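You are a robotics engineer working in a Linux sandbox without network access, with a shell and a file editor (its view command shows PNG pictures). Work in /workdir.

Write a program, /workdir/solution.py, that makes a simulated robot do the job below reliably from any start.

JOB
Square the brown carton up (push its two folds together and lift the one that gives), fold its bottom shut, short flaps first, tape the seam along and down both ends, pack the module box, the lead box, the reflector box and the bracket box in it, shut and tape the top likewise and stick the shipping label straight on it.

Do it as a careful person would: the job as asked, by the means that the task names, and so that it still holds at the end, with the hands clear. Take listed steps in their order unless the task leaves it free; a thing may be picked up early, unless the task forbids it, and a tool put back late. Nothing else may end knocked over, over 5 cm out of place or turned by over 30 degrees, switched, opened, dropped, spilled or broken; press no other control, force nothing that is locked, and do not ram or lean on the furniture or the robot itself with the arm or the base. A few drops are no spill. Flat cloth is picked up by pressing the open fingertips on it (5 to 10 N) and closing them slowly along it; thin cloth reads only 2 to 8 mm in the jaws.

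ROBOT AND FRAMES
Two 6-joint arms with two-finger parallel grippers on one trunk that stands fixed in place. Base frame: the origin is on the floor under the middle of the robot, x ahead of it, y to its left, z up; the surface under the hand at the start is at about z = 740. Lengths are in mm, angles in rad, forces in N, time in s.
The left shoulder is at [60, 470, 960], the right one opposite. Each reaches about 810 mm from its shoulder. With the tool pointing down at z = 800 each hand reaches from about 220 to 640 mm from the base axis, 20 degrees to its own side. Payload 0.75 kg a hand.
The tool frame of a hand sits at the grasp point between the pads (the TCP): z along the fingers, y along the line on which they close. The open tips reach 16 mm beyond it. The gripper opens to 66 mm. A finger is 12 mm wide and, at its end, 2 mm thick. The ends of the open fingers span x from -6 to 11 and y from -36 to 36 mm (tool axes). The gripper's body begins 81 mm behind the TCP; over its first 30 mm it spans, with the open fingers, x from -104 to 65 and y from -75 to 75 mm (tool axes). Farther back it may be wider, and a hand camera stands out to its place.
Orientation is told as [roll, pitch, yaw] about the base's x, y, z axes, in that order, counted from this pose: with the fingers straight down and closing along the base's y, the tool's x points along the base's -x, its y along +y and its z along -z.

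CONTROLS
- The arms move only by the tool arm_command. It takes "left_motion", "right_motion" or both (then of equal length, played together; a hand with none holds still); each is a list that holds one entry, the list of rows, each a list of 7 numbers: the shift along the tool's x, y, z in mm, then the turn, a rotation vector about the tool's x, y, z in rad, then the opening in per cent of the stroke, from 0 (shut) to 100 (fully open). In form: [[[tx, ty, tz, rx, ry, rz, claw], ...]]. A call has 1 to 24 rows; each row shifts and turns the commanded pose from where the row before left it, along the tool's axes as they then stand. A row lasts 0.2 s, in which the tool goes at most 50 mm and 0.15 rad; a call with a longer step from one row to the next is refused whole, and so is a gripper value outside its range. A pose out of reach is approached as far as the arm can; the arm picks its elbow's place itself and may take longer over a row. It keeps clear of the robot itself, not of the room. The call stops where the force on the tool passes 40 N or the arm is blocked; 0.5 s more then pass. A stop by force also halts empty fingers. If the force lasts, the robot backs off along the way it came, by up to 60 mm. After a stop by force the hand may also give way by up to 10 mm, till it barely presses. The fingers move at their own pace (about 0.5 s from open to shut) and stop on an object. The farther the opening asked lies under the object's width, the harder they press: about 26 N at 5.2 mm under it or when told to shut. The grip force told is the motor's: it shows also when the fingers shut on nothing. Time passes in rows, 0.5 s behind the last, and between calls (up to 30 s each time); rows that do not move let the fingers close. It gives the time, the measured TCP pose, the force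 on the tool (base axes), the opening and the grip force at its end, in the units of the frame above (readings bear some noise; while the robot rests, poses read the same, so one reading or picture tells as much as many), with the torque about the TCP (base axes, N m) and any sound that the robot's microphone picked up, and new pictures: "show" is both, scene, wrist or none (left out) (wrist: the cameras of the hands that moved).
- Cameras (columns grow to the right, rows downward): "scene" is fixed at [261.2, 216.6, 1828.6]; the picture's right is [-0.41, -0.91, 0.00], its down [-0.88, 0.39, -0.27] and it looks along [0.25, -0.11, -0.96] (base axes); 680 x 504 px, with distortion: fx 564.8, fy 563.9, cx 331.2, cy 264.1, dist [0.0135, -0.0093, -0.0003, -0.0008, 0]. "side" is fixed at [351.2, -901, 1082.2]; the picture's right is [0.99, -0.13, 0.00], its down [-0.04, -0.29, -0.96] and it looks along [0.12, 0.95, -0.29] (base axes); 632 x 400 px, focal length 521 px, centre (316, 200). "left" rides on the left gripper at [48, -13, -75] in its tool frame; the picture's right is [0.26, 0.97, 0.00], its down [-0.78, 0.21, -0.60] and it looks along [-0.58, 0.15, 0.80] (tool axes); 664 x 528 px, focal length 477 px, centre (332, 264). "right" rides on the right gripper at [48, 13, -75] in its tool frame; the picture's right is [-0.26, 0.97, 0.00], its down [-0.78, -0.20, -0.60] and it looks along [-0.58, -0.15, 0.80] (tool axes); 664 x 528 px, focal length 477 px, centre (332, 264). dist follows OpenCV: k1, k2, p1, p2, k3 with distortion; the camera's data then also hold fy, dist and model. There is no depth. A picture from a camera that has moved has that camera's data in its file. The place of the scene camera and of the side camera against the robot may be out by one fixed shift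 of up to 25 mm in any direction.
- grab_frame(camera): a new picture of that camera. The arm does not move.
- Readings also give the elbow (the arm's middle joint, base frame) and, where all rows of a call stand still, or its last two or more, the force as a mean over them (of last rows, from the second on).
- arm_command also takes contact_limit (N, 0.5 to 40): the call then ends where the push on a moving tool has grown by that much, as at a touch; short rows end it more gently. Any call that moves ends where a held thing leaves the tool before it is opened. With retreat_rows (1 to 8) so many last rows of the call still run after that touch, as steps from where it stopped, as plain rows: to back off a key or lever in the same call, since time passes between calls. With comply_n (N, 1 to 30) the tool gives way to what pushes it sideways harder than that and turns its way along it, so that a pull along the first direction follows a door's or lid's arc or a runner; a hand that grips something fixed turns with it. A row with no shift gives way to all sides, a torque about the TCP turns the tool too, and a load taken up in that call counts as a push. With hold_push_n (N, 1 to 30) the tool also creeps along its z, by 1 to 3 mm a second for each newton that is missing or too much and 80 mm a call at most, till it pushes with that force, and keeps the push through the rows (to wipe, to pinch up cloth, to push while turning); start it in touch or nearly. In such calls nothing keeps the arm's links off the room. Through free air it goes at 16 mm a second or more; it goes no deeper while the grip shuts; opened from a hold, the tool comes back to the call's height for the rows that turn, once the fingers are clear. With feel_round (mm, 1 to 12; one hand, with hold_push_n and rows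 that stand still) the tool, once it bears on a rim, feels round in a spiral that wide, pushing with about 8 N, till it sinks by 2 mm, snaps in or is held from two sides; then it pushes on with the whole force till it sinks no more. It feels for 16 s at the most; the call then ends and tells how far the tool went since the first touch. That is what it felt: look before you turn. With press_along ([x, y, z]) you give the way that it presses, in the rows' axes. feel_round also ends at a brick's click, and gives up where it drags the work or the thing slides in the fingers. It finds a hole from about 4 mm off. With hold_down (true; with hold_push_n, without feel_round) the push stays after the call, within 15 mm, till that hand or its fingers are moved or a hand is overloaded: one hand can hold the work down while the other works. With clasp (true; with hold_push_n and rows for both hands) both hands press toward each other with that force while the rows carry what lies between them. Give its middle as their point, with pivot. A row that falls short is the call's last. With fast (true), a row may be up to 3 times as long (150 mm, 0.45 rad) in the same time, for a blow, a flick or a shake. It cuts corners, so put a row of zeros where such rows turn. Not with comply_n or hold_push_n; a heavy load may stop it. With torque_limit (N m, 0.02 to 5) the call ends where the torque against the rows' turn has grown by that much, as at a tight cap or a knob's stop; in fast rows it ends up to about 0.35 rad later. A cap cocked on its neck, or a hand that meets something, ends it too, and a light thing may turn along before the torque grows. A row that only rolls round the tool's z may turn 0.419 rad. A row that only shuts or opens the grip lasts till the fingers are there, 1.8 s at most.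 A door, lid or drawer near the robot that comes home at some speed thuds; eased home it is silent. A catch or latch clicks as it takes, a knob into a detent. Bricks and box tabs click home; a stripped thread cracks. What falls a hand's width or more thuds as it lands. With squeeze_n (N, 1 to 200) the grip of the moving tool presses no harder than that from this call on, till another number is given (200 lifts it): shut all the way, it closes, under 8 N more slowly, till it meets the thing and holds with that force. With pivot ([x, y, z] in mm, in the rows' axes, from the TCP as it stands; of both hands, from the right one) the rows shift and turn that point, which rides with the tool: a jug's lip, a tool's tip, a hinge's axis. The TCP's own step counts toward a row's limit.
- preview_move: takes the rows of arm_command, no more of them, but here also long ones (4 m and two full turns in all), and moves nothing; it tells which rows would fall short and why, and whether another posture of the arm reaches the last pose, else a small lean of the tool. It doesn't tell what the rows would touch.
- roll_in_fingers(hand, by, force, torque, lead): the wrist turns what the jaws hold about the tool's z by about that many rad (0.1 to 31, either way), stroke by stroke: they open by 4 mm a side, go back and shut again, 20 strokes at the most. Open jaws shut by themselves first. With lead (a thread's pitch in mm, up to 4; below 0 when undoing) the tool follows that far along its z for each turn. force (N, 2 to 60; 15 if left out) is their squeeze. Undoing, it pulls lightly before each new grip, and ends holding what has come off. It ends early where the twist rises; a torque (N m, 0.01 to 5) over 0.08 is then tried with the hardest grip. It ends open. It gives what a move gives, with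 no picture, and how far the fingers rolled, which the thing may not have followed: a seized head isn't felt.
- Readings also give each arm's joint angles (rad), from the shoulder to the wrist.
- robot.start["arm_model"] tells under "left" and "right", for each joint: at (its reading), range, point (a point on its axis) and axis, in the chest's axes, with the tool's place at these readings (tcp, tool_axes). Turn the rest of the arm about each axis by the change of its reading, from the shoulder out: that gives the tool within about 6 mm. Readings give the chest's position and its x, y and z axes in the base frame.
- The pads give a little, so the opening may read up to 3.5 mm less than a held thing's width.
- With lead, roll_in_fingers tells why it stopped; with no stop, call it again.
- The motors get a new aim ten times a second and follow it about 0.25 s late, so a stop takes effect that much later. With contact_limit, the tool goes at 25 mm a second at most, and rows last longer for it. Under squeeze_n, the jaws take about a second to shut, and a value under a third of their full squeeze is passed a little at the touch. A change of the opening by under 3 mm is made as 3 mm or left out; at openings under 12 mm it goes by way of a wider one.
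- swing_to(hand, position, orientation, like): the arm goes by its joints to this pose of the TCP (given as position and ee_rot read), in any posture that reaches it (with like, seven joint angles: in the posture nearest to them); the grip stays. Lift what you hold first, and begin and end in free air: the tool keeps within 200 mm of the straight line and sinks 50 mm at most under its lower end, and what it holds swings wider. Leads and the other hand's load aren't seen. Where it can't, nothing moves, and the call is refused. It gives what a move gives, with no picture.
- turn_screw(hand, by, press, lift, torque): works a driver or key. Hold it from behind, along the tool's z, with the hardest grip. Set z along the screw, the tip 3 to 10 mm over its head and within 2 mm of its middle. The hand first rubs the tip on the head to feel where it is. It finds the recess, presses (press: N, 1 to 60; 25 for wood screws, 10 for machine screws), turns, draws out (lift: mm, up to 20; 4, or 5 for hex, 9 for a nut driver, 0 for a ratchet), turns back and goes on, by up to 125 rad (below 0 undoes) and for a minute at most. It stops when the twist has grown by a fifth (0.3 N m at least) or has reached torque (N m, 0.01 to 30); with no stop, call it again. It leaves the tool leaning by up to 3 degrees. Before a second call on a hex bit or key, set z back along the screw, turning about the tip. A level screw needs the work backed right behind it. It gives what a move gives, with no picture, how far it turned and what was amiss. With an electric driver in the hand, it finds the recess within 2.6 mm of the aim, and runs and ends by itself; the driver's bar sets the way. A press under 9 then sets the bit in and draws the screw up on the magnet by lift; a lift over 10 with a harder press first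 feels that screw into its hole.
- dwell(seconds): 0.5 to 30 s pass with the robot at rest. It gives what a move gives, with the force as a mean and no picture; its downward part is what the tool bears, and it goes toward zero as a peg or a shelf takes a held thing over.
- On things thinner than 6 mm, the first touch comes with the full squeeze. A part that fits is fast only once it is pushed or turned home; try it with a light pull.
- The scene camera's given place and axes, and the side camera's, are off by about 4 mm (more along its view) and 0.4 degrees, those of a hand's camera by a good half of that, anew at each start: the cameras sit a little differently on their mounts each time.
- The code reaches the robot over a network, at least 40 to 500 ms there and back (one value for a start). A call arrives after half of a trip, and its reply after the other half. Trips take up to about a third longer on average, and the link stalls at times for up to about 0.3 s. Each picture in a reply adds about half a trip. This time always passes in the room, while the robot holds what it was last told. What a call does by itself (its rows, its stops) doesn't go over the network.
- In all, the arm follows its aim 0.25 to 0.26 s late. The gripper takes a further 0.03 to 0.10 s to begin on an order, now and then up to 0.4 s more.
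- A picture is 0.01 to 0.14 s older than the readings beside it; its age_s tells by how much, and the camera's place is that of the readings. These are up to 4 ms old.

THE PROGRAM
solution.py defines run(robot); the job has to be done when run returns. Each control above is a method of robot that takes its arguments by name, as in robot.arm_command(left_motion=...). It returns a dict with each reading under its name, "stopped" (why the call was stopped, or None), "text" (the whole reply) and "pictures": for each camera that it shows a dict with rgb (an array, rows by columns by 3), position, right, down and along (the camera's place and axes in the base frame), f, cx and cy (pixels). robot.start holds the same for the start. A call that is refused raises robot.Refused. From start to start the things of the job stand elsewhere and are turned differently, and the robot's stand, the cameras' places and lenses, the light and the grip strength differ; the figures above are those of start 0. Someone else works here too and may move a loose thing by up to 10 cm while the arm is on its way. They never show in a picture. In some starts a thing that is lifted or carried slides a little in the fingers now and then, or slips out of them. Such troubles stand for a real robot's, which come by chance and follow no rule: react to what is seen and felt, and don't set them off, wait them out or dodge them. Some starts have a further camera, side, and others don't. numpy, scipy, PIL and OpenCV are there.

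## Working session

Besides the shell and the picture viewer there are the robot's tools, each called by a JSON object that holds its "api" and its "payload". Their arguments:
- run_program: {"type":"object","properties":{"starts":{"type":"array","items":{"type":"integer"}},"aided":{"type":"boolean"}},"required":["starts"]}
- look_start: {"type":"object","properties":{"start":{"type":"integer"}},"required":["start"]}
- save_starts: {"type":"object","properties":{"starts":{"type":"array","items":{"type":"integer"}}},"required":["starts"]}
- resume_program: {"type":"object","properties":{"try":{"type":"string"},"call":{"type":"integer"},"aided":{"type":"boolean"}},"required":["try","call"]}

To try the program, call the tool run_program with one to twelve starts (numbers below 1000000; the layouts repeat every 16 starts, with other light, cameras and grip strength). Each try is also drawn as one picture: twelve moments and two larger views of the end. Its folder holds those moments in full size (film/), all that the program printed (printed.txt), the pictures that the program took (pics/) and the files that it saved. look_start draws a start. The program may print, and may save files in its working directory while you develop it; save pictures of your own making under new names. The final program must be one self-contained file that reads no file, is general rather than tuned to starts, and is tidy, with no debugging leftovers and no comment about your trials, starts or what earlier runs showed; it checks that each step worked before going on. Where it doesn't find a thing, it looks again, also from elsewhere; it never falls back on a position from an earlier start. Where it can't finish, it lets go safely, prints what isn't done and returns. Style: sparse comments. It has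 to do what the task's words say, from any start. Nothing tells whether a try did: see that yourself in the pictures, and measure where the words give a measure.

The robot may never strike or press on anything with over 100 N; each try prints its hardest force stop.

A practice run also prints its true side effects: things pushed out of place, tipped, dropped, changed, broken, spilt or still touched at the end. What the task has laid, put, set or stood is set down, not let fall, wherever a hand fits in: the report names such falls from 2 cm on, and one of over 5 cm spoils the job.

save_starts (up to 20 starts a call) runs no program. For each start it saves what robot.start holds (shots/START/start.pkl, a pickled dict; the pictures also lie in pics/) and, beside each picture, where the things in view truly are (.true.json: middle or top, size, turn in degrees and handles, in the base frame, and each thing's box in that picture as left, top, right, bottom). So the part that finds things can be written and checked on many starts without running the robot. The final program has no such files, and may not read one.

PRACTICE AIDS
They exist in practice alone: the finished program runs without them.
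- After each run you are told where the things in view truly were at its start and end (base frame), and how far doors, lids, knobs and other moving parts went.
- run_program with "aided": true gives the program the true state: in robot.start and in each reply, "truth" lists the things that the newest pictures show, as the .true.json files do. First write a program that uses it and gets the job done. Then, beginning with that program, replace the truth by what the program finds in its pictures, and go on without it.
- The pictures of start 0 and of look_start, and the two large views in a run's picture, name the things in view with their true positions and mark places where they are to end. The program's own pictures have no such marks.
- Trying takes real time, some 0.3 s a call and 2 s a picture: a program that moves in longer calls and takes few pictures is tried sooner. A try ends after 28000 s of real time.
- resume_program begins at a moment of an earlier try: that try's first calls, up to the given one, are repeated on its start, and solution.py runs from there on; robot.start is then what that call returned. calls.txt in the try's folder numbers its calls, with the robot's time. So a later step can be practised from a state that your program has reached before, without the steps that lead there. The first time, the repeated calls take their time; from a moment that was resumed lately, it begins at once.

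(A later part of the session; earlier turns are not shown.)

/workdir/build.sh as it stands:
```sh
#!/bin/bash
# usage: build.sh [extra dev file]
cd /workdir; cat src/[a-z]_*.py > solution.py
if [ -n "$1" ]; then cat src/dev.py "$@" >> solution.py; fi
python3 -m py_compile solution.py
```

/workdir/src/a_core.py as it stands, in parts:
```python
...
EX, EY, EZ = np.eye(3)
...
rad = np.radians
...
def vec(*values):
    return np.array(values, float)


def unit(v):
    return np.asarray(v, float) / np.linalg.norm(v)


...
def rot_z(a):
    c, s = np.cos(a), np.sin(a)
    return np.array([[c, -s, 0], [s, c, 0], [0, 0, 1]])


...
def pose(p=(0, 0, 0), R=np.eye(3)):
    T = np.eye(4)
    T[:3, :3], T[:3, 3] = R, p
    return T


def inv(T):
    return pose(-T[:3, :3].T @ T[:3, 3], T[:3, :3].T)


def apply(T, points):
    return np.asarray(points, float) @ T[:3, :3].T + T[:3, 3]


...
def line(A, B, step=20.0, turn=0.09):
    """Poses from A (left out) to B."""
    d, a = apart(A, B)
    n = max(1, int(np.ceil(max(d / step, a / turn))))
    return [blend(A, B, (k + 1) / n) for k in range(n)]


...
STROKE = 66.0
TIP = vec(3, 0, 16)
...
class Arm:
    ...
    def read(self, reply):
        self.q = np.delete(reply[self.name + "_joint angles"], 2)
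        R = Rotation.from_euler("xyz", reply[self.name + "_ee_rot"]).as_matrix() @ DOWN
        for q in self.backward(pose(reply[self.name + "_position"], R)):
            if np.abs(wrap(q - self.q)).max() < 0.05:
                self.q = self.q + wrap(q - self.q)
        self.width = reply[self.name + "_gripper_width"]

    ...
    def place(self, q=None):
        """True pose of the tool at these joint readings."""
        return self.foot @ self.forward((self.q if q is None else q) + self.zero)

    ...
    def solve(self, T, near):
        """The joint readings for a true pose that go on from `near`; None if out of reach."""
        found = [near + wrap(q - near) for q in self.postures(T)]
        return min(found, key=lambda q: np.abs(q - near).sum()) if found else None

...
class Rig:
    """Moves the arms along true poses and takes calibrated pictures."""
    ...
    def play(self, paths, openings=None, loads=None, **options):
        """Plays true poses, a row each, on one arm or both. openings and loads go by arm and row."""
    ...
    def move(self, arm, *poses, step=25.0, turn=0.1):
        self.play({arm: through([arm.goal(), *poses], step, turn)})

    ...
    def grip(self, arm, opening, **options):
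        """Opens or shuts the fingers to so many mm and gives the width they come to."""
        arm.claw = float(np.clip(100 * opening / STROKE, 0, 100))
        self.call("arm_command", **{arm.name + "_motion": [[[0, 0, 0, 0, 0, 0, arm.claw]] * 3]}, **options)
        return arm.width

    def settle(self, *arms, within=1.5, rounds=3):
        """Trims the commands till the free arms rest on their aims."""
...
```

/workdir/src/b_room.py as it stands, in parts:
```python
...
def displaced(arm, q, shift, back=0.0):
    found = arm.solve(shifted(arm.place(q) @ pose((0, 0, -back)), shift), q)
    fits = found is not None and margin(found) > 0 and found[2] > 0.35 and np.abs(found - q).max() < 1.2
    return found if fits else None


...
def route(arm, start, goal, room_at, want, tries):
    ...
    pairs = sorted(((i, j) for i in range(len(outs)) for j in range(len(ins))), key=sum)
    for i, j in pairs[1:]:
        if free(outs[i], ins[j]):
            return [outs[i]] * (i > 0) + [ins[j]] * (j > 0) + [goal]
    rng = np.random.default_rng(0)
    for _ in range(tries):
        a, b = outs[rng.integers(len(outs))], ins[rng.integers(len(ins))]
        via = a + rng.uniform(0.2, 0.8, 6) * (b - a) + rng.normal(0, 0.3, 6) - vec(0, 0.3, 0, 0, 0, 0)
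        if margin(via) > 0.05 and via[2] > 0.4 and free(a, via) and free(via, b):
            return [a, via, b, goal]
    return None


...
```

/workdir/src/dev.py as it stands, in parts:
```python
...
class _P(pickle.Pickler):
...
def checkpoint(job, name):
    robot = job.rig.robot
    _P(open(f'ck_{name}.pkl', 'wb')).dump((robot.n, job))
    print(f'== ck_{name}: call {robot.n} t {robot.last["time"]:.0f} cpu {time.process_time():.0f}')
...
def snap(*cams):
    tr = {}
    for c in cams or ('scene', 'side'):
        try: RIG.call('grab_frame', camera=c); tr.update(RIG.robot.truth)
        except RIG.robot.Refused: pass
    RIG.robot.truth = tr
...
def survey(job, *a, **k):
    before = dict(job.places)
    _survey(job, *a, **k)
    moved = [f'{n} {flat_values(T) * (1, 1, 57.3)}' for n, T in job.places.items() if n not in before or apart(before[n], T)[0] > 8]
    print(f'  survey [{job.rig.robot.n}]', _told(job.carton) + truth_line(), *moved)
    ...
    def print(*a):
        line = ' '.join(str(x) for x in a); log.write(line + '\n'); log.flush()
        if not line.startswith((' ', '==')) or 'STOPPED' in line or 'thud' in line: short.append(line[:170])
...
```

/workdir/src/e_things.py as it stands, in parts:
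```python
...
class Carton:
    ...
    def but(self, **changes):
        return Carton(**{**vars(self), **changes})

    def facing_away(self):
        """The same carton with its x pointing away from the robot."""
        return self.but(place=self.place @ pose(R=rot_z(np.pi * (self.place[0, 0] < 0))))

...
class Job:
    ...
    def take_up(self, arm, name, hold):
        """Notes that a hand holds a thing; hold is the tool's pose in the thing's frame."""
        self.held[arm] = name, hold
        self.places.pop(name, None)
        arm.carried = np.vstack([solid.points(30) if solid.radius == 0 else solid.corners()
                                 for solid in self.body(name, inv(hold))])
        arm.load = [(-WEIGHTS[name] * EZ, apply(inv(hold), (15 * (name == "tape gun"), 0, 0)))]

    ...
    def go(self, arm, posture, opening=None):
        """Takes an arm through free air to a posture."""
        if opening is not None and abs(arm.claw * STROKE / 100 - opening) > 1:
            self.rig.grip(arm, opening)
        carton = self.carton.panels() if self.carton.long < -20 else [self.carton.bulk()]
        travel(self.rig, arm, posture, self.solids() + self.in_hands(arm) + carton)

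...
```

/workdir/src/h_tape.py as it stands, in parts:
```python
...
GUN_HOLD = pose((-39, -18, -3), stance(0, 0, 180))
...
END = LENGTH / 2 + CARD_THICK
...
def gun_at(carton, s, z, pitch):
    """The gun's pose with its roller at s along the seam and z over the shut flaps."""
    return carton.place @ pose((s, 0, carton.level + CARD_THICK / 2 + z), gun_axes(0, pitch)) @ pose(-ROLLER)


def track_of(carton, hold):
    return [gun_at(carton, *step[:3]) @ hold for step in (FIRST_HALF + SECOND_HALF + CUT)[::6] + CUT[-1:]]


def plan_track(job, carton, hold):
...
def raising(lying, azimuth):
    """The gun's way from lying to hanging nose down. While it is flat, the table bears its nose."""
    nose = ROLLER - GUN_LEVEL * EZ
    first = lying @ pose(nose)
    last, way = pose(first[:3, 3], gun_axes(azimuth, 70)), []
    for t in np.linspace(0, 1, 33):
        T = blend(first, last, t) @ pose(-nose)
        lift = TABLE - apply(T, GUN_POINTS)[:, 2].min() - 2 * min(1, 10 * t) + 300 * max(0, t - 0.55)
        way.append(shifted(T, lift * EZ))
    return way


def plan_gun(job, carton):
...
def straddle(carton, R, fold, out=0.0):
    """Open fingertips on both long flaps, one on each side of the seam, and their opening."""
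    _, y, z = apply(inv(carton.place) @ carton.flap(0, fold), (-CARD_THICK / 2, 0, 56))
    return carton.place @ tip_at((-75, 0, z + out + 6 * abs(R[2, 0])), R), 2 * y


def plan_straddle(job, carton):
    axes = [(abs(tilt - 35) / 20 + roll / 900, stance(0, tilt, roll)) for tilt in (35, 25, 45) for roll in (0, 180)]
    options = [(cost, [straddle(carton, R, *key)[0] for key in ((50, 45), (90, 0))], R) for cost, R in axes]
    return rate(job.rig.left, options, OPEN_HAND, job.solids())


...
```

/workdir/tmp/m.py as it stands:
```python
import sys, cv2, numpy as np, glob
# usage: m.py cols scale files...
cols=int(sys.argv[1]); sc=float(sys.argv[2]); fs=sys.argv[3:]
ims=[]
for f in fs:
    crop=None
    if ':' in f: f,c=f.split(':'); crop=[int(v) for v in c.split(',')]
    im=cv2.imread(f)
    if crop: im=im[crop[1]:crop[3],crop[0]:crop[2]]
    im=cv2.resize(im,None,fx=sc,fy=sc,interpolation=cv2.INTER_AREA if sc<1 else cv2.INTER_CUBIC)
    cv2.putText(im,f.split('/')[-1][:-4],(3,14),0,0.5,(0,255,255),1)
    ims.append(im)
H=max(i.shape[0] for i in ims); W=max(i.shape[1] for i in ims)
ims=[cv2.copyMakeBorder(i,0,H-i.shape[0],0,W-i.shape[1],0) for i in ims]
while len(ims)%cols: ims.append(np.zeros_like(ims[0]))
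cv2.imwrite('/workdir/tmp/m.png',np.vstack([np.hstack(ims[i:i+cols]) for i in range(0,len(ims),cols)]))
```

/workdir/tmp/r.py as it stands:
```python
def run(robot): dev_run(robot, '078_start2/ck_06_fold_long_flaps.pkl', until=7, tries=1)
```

View /workdir/tmp/m.png

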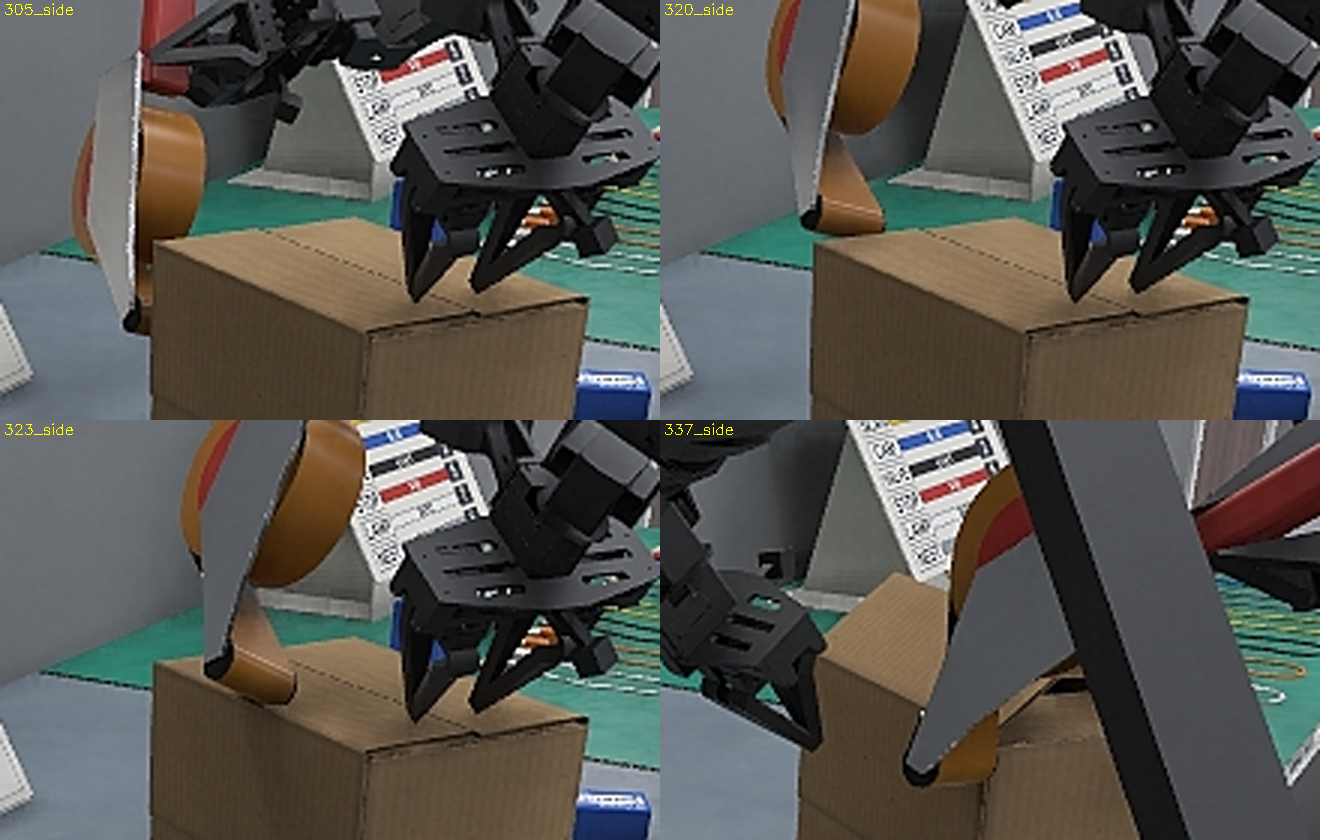

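```bash
cd /workdir; cat > tmp/x1.py <<'E'
def gun_true():
    """The gun's true pose: from the truth's middle and handle, and the hand's closing line."""
    t = RIG.robot.truth.get('red tape gun')
    if not (t and t.get('handles')): return None
    P = RIG.right.place(); c = vec(*t['centre']); d = unit(c - t['handles'][0])
    y = -P[:3, 1] * np.sign(GUN_HOLD[1, 1]) * -1
    z = unit(np.cross(d, y)); y = np.cross(z, d)
    return pose(c, np.column_stack([d, y, z]) @ rot_z(-rad(10.3)))
def in_hand(tag, *cams):
    snap(*(cams or ('side',))); G = gun_true()
    if G is None: snap('scene'); G = gun_true()
    if G is None: return print(tag, 'no truth')
    D = GUN_HOLD @ inv(RIG.right.place()) @ G
    print(f'  {tag} [{RIG.robot.n}] twist {np.degrees(np.arctan2(-D[2, 0], D[0, 0])):.1f} pry {np.degrees(np.arctan2(D[1, 0], D[0, 0])):.1f} grip moved', apply(D, GUN_HOLD[:3, 3]) - GUN_HOLD[:3, 3], 'down', (-G[2, :3] * 100).round(), 'q', np.degrees(RIG.right.q).round())
    return G
E
cat > tmp/x3.py <<'E'
def probe(job):
    rig = job.rig; left, arm = rig.arms
    job.survey(free=("long",)); job.carton = carton = job.carton.facing_away()
    _, way, posture = plan_gun(job, job.carton)
    job.go(arm, posture, 50); rig.move(arm, way[0], step=12); rig.settle(arm); rig.grip(arm, 0)
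    job.take_up(arm, "tape gun", GUN_HOLD); job.way_back[arm] = way, 50
    in_hand('gripped', 'scene', 'right'); checkpoint(job, '06_gripped')
    for k in range(0, 33, 4):
        rig.play({arm: way[k:k + 4]}); in_hand(f'raise {k + 4}', 'scene')
    snap('right')
    _, R, posture = plan_straddle(job, carton); job.go(left, posture, STROKE)
    in_hand('waited', 'scene')
    sw = rig.swing
    def swing(a, q):
        ok = sw(a, q); in_hand('swing', 'scene'); return ok
    rig.swing = swing
    job.go(arm, plan_track(job, carton, GUN_HOLD)[1])
    del rig.swing
    in_hand('ready', 'left', 'right')
E
echo "def run(robot): dev_run(robot, '078_start2/ck_06_fold_long_flaps.pkl', until=6, then=probe)" > tmp/r.py; ./build.sh tmp/x1.py tmp/x3.py tmp/r.py
```

```text
(no output)
```

{"api": "resume_program", "payload": {"try": "078_start2", "call": 223, "aided": true}}

```text
start 2: the program crashed; ended at 717 s after 43 calls; force stops 1, the hardest at 40 N; side effects: wp gun is still touched; picture: runs/080_start2/film.png
truly, at the start (base frame, mm): brown carton middle [434.0, 128.0, 742.0], turned -108.0 degrees; module box middle [379.0, 539.0, 758.0], turned 88.0 degrees; brown carton inside top [391.0, 142.0, 818.0], turned -108.0 degrees; lead box middle [351.0, 355.0, 755.0], turned -70.0 degrees; reflector box middle [652.0, 462.0, 751.0], turned 18.0 degrees; bracket box middle [300.0, -324.0, 756.0], turned 22.0 degrees; shipping label middle [594.0, 327.0, 815.0], turned -119.0 degrees; brown carton back bottom flap middle [304.0, 12.0, 751.0], turned to 0.0 degrees (shut 90.0, open 0.0); brown carton right bottom flap middle [297.0, -23.0, 744.0], turned to -0.0 degrees (shut 90.0, open 0.0); brown carton back wall middle [388.0, -15.0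, 751.0], turned to 178.0 degrees (shut 90.0, open 0.0); brown carton front bottom flap middle [349.0, 155.0, 742.0], turned to 0.0 degrees (shut 90.0, open 0.0); brown carton left bottom flap middle [364.0, 187.0, 748.0], turned to 0.0 degrees (shut 90.0, open 0.0); brown carton back top flap middle [473.0, -42.0, 751.0], turned to 0.0 degrees (shut 90.0, open 0.0); brown carton left wall middle [445.0, 162.0, 748.0], turned to 2.0 degrees (shut 90.0, open 0.0); brown carton front top flap middle [519.0, 101.0, 742.0], turned to 0.0 degrees (shut 90.0, open 0.0); brown carton left top flap middle [525.0, 136.0, 748.0], turned to 0.0 degrees (shut 90.0, open 0.0)
truly, at the end (base frame, mm): brown carton middle [338.0, -79.0, 866.0], turned -30.0 degrees; module box middle [379.0, 539.0, 758.0], turned 88.0 degrees; brown carton inside top [377.0, -13.0, 911.0], turned -30.0 degrees; lead box middle [351.0, 355.0, 755.0], turned -70.0 degrees; reflector box middle [652.0, 462.0, 751.0], turned 18.0 degrees; bracket box middle [300.0, -324.0, 756.0], turned 22.0 degrees; shipping label middle [594.0, 327.0, 815.0], turned -119.0 degrees; red tape gun middle [702.0, -303.0, 931.0], turned -111.0 degrees; brown carton left bottom flap middle [315.0, 22.0, 914.0], turned to 88.5 degrees (shut 90.0, open 0.0); brown carton front bottom flap middle [354.0, -53.0, 940.0], turned to 53.2 degrees (shut 90.0, open 0.0); brown carton back bottom flap middle [405.0, 25.0, 940.0], turned to 53.2 degrees (shut 90.0, open 0.0); brown carton left wall middle [283.0, 43.0, 866.0], turned to 88.1 degrees (shut 90.0, open 0.0); brown carton right bottom flap middle [444.0, -50.0, 914.0], turned to 88.5 degrees (shut 90.0, open 0.0); brown carton back wall middle [420.0, 51.0, 866.0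], turned to 91.9 degrees (shut 90.0, open 0.0); brown carton left top flap middle [283.0, 43.0, 782.0], turned to -0.3 degrees (shut 90.0, open 0.0); brown carton back top flap middle [420.0, 51.0, 778.0], turned to 0.2 degrees (shut 90.0, open 0.0)
truly, parts that move: brown carton back bottom flap turns from 90 (shut) to 0 (open) degrees: 0 at the start, 0 to 53.2 on the way, 53.2 at the end; brown carton right bottom flap turns from 90 (shut) to 0 (open) degrees: -0 at the start, -0 to 88.5 on the way, 88.5 at the end; brown carton back wall turns from 90 (shut) to 0 (open) degrees: 178 at the start, 91.9 to 178 on the way, 91.9 at the end; brown carton front bottom flap turns from 90 (shut) to 0 (open) degrees: 0 at the start, 0 to 53.2 on the way, 53.2 at the end; brown carton left bottom flap turns from 90 (shut) to 0 (open) degrees: 0 at the start, 0 to 88.5 on the way, 88.5 at the end; brown carton back top flap turns from 90 (shut) to 0 (open) degrees: 0 at the start, 0 to 0.2 on the way, 0.2 at the end; brown carton left wall turns from 90 (shut) to 0 (open) degrees: 2 at the start, 2 to 88.1 on the way, 88.1 at the end; brown carton front top flap turns from 90 (shut) to 0 (open) degrees: 0 at the start, 0 to 2.4 on the way, 2.4 at the end
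st 11.1 pry 0.8 grip moved [ 2.4 -6.7  3.7] down [ 92. -34.  18.] q [  -3.   54.   42.   91.   94. -112.]
  swing [265] twist 11.0 pry 0.2 grip moved [ 2.9 -7.4  3.5] down [ 93. -32.  18.] q [  -3.   55.   30.   92.   94. -101.]
   #266 swing_to: stopped (right hand): the force on the tool passed its limit at 40 N (the readings are from after the stop); the commanded pose is now the measured one | STOPPED stopped (right hand): the force on the
GAVE UP Failed('stopped (right hand): the force on the tool passed its limit at 40 N (the readings are from after the stop); the commanded pose is now the measured one') ['go:1183', 'travel:639', 'swing:2621', 'swing:289']
Traceback (most recent call last):
  File "solution.py", line 2586, in dev_run
    if then: then(job)
             ~~~~^^^^^
  File "solution.py", line 2623, in probe
    job.go(arm, plan_track(job, carton, GUN_HOLD)[1])
    ~~~~~~^^^^^^^^^^^^^^^^^^^^^^^^^^^^^^^^^^^^^^^^^^^
  File "solution.py", line 1183, in go
    travel(self.rig, arm, posture, self.solids() + self.in_hands(arm) + carton)
    ~~~~~~^^^^^^^^^^^^^^^^^^^^^^^^^^^^^^^^^^^^^^^^^^^^^^^^^^^^^^^^^^^^^^^^^^^^^
  File "solution.py", line 639, in travel
    if not rig.swing(arm, between):
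           ~~~~~~~~~^^^^^^^^^^^^^^
  File "solution.py", line 2621, in swing
    ok = sw(a, q); in_hand('swing', 'scene'); return ok
  File "solution.py", line 289, in swing
    raise Failed(reply["stopped"])
<run_path>.Failed: stopped (right hand): the force on the tool passed its limit at 40 N (the readings are from after the stop); the commanded pose is now the measured one

During handling of the above exception, another exception occurred:

Traceback (most recent call last):
  File "solution.py", line 2626, in run
    def run(robot): dev_run(robot, '078_start2/ck_06_fold_long_flaps.pkl', until=6, then=probe)
                    ~~~~~~~^^^^^^^^^^^^^^^^^^^^^^^^^^^^^^^^^^^^^^^^^^^^^^^^^^^^^^^^^^^^^^^^^^^^
  File "solution.py", line 2590, in dev_run
    checkpoint(job, 'failed'); state('end')
    ~~~~~~~~~~^^^^^^^^^^^^^^^
  File "solution.py", line 2509, in checkpoint
    _P(open(f'ck_{name}.pkl', 'wb')).dump((robot.n, job))
    ~~~~~~~~~~~~~~~~~~~~~~~~~~~~~~~~~~~~~^^^^^^^^^^^^^^^^
AttributeError: Can't get local object 'probe.<locals>.swing'
```

```bash
cd /workdir; head -8 runs/080_start2/printed.txt
```

```text
  survey [230] [385. -16.] az -31 177 th 90 short 88 long 71 | true [([338.0, -79.0, 866.0], -30.0, 90)]
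  gripped [239] twist -0.0 pry 1.4 grip moved [-5.2 -2.2  1.1] down [  -0.    1. -100.] q [  29.   42.   85.    1.   55. -149.]
== ck_06_gripped: call 239 t 690 cpu 1
  raise 4 [241] twist 0.1 pry 0.4 grip moved [-4.5 -2.3  0.6] down [  9. -12. -99.] q [  26.   42.   80.   12.   60. -153.]
  raise 8 [243] twist 0.5 pry 0.6 grip moved [-4.2 -3.2  1. ] down [ 23. -27. -94.] q [  22.   43.   74.   24.   69. -154.]
  raise 12 [245] twist 1.5 pry 0.3 grip moved [-3.5 -3.8  0.6] down [ 39. -38. -84.] q [  17.   45.   68.   35.   77. -152.]
  raise 16 [247] twist 1.7 pry 0.5 grip moved [-2.3 -5.   0.7] down [ 53. -46. -71.] q [  13.   48.   61.   45.   83. -149.]
  raise 20 [249] twist 8.1 pry 0.1 grip moved [-0.4 -6.   0.8] down [ 73. -49. -48.] q [   9.   51.   54.   56.   90. -143.]
```

```bash
cd /workdir; sed -n 9,16p runs/080_start2/printed.txt | cut -c1-180;  python3 tmp/m.py 3 0.66 $(ls runs/080_start2/pics/*scene.png | tail -4) $(ls runs/080_start2/pics/*right.png | tail -2)
```

```text
  raise 24 [251] twist 10.4 pry 0.3 grip moved [ 0.8 -5.8  1.9] down [ 83. -49. -26.] q [   5.   53.   47.   67.   95. -132.]
  raise 28 [253] twist 10.4 pry 0.1 grip moved [ 1.7 -6.9  2.9] down [ 90. -44.  -7.] q [   1.   54.   42.   78.   97. -122.]
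  raise 32 [255] twist 11.1 pry 0.5 grip moved [ 2.2 -6.7  3.6] down [ 92. -36.  13.] q [  -2.   54.   41.   88.   95. -114.]
  raise 36 [257] twist 10.5 pry 0.8 grip moved [ 2.4 -6.6  3.9] down [ 93. -34.  16.] q [  -3.   54.   42.   91.   95. -113.]
  waited [263] twist 11.1 pry 0.8 grip moved [ 2.4 -6.7  3.7] down [ 92. -34.  18.] q [  -3.   54.   42.   91.   94. -112.]
  swing [265] twist 11.0 pry 0.2 grip moved [ 2.9 -7.4  3.5] down [ 93. -32.  18.] q [  -3.   55.   30.   92.   94. -101.]
   #266 swing_to: stopped (right hand): the force on the tool passed its limit at 40 N (the readings are from after the stop); the commanded pose is now the measured one | STOPPED 
GAVE UP Failed('stopped (right hand): the force on the tool passed its limit at 40 N (the readings are from after the stop); the commanded pose is now the measured one') ['go:1183'
```

View /workdir/tmp/m.png

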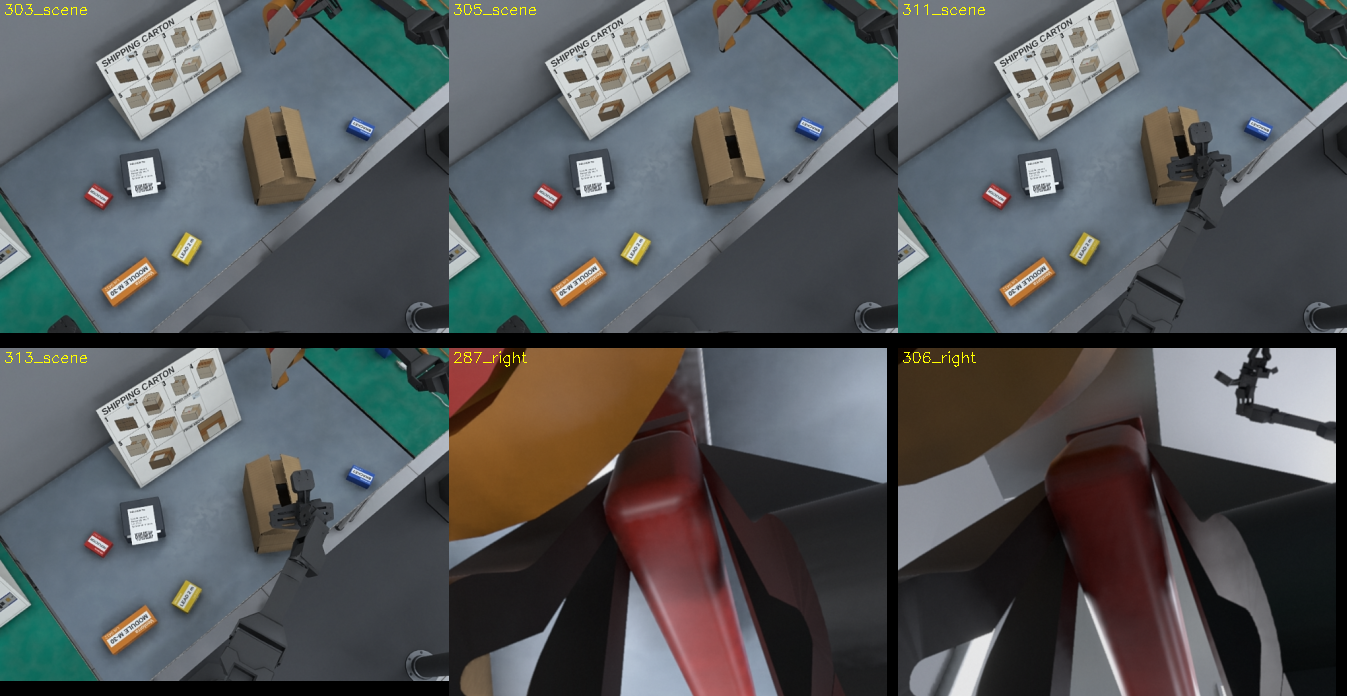

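```bash
cd /workdir && python3 - <<'E'
s = open('src/h_tape.py').read()
s = s.replace("+ 300 * max(0, t - 0.55)", "+ 500 * max(0, t - 0.8)")
open('src/h_tape.py', 'w').write(s)
s = open('src/b_room.py').read()
s = s.replace("found[2] > 0.35 and", "found[2] > min(0.65, q[2] - 0.02) and").replace("via[2] > 0.4 and", "via[2] > 0.65 and")
open('src/b_room.py', 'w').write(s)
E
cat > tmp/x3.py <<'E'
_sw = Rig.swing
def swing2(rig, a, q):
    ok = _sw(rig, a, q); in_hand('swing' + str(ok), 'scene'); return ok
def probe(job):
    rig = job.rig; left, arm = rig.arms; carton = job.carton
    job.places['tape gun'] = job.way_back[arm][0][0] @ inv(GUN_HOLD)
    _, way, posture = plan_gun(job, job.carton); job.places.pop('tape gun')
    job.way_back[arm] = way, 50
    for a, b in ((0, 22), (22, 27), (27, 33)):
        rig.play({arm: way[a:b]}); in_hand(f'raise {b}', 'scene')
    snap('right')
    _, R, posture = plan_straddle(job, carton); job.go(left, posture, STROKE)
    steps = [(50, out) for out in (32, 20, 10, 0)] + [(fold, 0) for fold in (*range(53, 91, 3), 90, 90)]
    poses, openings = zip(*(straddle(carton, R, *step) for step in steps))
    rig.play({left: poses}, {left: openings}, {left: [[(np.interp(fold, [53, 90], [0, 14]) * EZ, TIP)] for fold, _ in steps]})
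    left.load = [(14 * EZ, TIP)]
    job.carton = carton = carton.but(long=90.0)
    q = plan_track(job, carton, GUN_HOLD)[1]
    P = track_of(carton, GUN_HOLD); qq = q
    for T in P:
        qq = arm.solve(T, qq); print(np.degrees(qq).round(), end='')
    print()
    Rig.swing = swing2
    job.go(arm, q)
    in_hand('ready', 'left', 'right'); checkpoint(job, '06_ready')
    rig.move(arm, gun_at(carton, END + 36, 30, 100) @ GUN_HOLD); rig.settle(arm)
    in_hand('shown', 'left', 'right', 'scene'); checkpoint(job, '06_shown')
E
echo "def run(robot): dev_run(robot, '080_start2/ck_06_gripped.pkl', until=6, then=probe)" > tmp/r.py; ./build.sh tmp/x1.py tmp/x3.py tmp/r.py
```

```text
(no output)
```

{"api": "resume_program", "payload": {"try": "080_start2", "call": 239, "aided": true}}

```text
start 2: the program ran to its end; ended at 731 s after 29 calls; force stops 0; side effects: wp carton back bottom is still touched; wp carton front bottom is still touched; wp gun is still touched; picture: runs/081_start2/film.png
truly, at the start (base frame, mm): brown carton middle [434.0, 128.0, 742.0], turned -108.0 degrees; module box middle [379.0, 539.0, 758.0], turned 88.0 degrees; brown carton inside top [391.0, 142.0, 818.0], turned -108.0 degrees; lead box middle [351.0, 355.0, 755.0], turned -70.0 degrees; reflector box middle [652.0, 462.0, 751.0], turned 18.0 degrees; bracket box middle [300.0, -324.0, 756.0], turned 22.0 degrees; shipping label middle [594.0, 327.0, 815.0], turned -119.0 degrees; brown carton back bottom flap middle [304.0, 12.0, 751.0], turned to 0.0 degrees (shut 90.0, open 0.0); brown carton right bottom flap middle [297.0, -23.0, 744.0], turned to -0.0 degrees (shut 90.0, open 0.0); brown carton back wall middle [388.0, -15.0, 751.0], turned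 to 178.0 degrees (shut 90.0, open 0.0); brown carton front bottom flap middle [349.0, 155.0, 742.0], turned to 0.0 degrees (shut 90.0, open 0.0); brown carton left bottom flap middle [364.0, 187.0, 748.0], turned to 0.0 degrees (shut 90.0, open 0.0); brown carton back top flap middle [473.0, -42.0, 751.0], turned to 0.0 degrees (shut 90.0, open 0.0); brown carton left wall middle [445.0, 162.0, 748.0], turned to 2.0 degrees (shut 90.0, open 0.0); brown carton front top flap middle [519.0, 101.0, 742.0], turned to 0.0 degrees (shut 90.0, open 0.0); brown carton left top flap middle [525.0, 136.0, 748.0], turned to 0.0 degrees (shut 90.0, open 0.0)
truly, at the end (base frame, mm): brown carton middle [338.0, -80.0, 866.0], turned -30.0 degrees; module box middle [379.0, 539.0, 758.0], turned 88.0 degrees; brown carton inside top [377.0, -13.0, 911.0], turned -30.0 degrees; lead box middle [351.0, 355.0, 755.0], turned -70.0 degrees; reflector box middle [652.0, 462.0, 751.0], turned 18.0 degrees; bracket box middle [300.0, -324.0, 756.0], turned 22.0 degrees; shipping label middle [594.0, 327.0, 815.0], turned -119.0 degrees; brown carton left bottom flap middle [315.0, 21.0, 913.0], turned to 90.0 degrees (shut 90.0, open 0.0); red tape gun middle [575.0, -123.0, 1075.0], turned 86.0 degrees; brown carton left wall middle [283.0, 42.0, 866.0], turned to 87.8 degrees (shut 90.0, open 0.0); brown carton front bottom flap middle [357.0, -47.0, 917.0], turned to 90.3 degrees (shut 90.0, open 0.0); brown carton back bottom flap middle [401.0, 17.0, 917.0], turned to 90.3 degrees (shut 90.0, open 0.0); brown carton back wall middle [420.0, 50.0, 866.0], turned to 92.2 degrees (shut 90.0, open 0.0); brown carton right bottom flap middle [443.0, -51.0, 913.0], turned to 90.0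 degrees (shut 90.0, open 0.0); brown carton left top flap middle [283.0, 42.0, 781.0], turned to -0.3 degrees (shut 90.0, open 0.0); brown carton back top flap middle [420.0, 51.0, 778.0], turned to -0.5 degrees (shut 90.0, open 0.0)
truly, parts that move: brown carton back bottom flap turns from 90 (shut) to 0 (open) degrees: 0 at the start, 0 to 90.3 on the way, 90.3 at the end; brown carton right bottom flap turns from 90 (shut) to 0 (open) degrees: -0 at the start, -0 to 90 on the way, 90 at the end; brown carton back wall turns from 90 (shut) to 0 (open) degrees: 178 at the start, 91.9 to 178 on the way, 92.2 at the end; brown carton front bottom flap turns from 90 (shut) to 0 (open) degrees: 0 at the start, 0 to 90.3 on the way, 90.3 at the end; brown carton left bottom flap turns from 90 (shut) to 0 (open) degrees: 0 at the start, 0 to 90 on the way, 90 at the end; brown carton back top flap turns from 90 (shut) to 0 (open) degrees: 0 at the start, -0.8 to 0.2 on the way, -0.5 at the end; brown carton left wall turns from 90 (shut) to 0 (open) degrees: 2 at the start, 2 to 88.1 on the way, 87.8 at the end; brown carton front top flap turns from 90 (shut) to 0 (open) degrees: 0 at the start, 0 to 2.4 on the way, 2.4 at the end
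  raise 22 [241] twist 2.5 pry 0.2 grip moved [-2.2 -6.   1.2] down [ 73. -50. -46.] q [   7.   54.   52.   61.   91. -141.]
  raise 27 [243] twist 2.4 pry 0.4 grip moved [-0.9 -6.8  2. ] down [ 85. -46. -24.] q [   2.   58.   48.   74.   94. -134.]
  raise 33 [245] twist 2.3 pry -0.2 grip moved [-0.5 -6.4  3.1] down [ 95. -32.   3.] q [  -3.   56.   44.   91.   95. -117.]
[ 17.  34.  87. -57. -48.  79.][ 20.  31.  93. -53. -48.  74.][ 22.  27.  94. -53. -45.  71.][ 24.  22.  95. -54. -42.  66.][ 26.  18.  96. -56. -38.  62.][ 29.  15.  98. -54. -35.  57.][ 32.  14. 102. -47. -35.  48.][ 37.  11. 106. -39. -32.  39.][ 43.   9. 109. -29. -29.  28.][ 51.   7. 111. -14. -27.   9.][ 64.   7. 111.  13. -27. -29.][ 76.  11. 109.  34. -33. -62.][ 86.  18. 104.  46. -40. -85.][ 90.  22. 101.  50. -42. -94.][ 91.  25. 100.  49. -45. -93.][ 89.  24. 103.  45. -45. -89.][ 89.  27. 104.  43. -47. -86.][ 86.  23. 106.  41. -45. -75.][ 82.  19. 109.  37. -42. -60.][ 81.  17. 109.  37. -40. -48.][ 82.  18. 108.  38. -41. -37.][ 82.  18. 108.  38. -41. -31.]
  swingTrue [253] twist 15.6 pry 0.7 grip moved [ 9.4 -1.9  6.6] down [ 90.   1. -44.] q [  1.  38.  56.  29.  45. -34.]
   #253 swing_to REFUSED it found no way there; nothing moved
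  swingFalse [254] twist 17.3 pry 0.6 grip moved [ 9.7 -1.4  6.4] down [ 91.   1. -41.] q [  1.  38.  56.  29.  45. -34.]
   #255 swing_to REFUSED it found no way there; nothing moved
  swingFalse [256] twist 18.0 pry 0.6 grip moved [4.3 0.1 8.6] down [86. 19. 47.] q [  4.  24.  64. -34.  -9.  51.]
  swingTrue [259] twist 18.5 pry 0.5 grip moved [ 8.  -3.   6.1] down [83. 49. 28.] q [ 17.  34.  87. -57. -48.  79.]
  ready [261] twist 18.5 pry 0.5 grip moved [ 8.  -3.   6.1] down [83. 49. 28.] q [ 17.  34.  87. -57. -48.  79.]
== ck_06_ready: call 261 t 726 cpu 1
  shown [266] twist 18.0 pry -0.0 grip moved [ 5.8 -4.4  6.2] down [94. 17. 30.] q [ 23.  20.  90. -63. -38.  70.]
== ck_06_shown: call 266 t 730 cpu 1
```

```bash
cd /workdir; python3 tmp/m.py 2 1 $(ls runs/081_start2/pics/*left.png | tail -2) $(ls runs/081_start2/pics/*scene.png | tail -1) $(ls runs/081_start2/pics/*right.png | tail -1)
```

```text
(no output)
```

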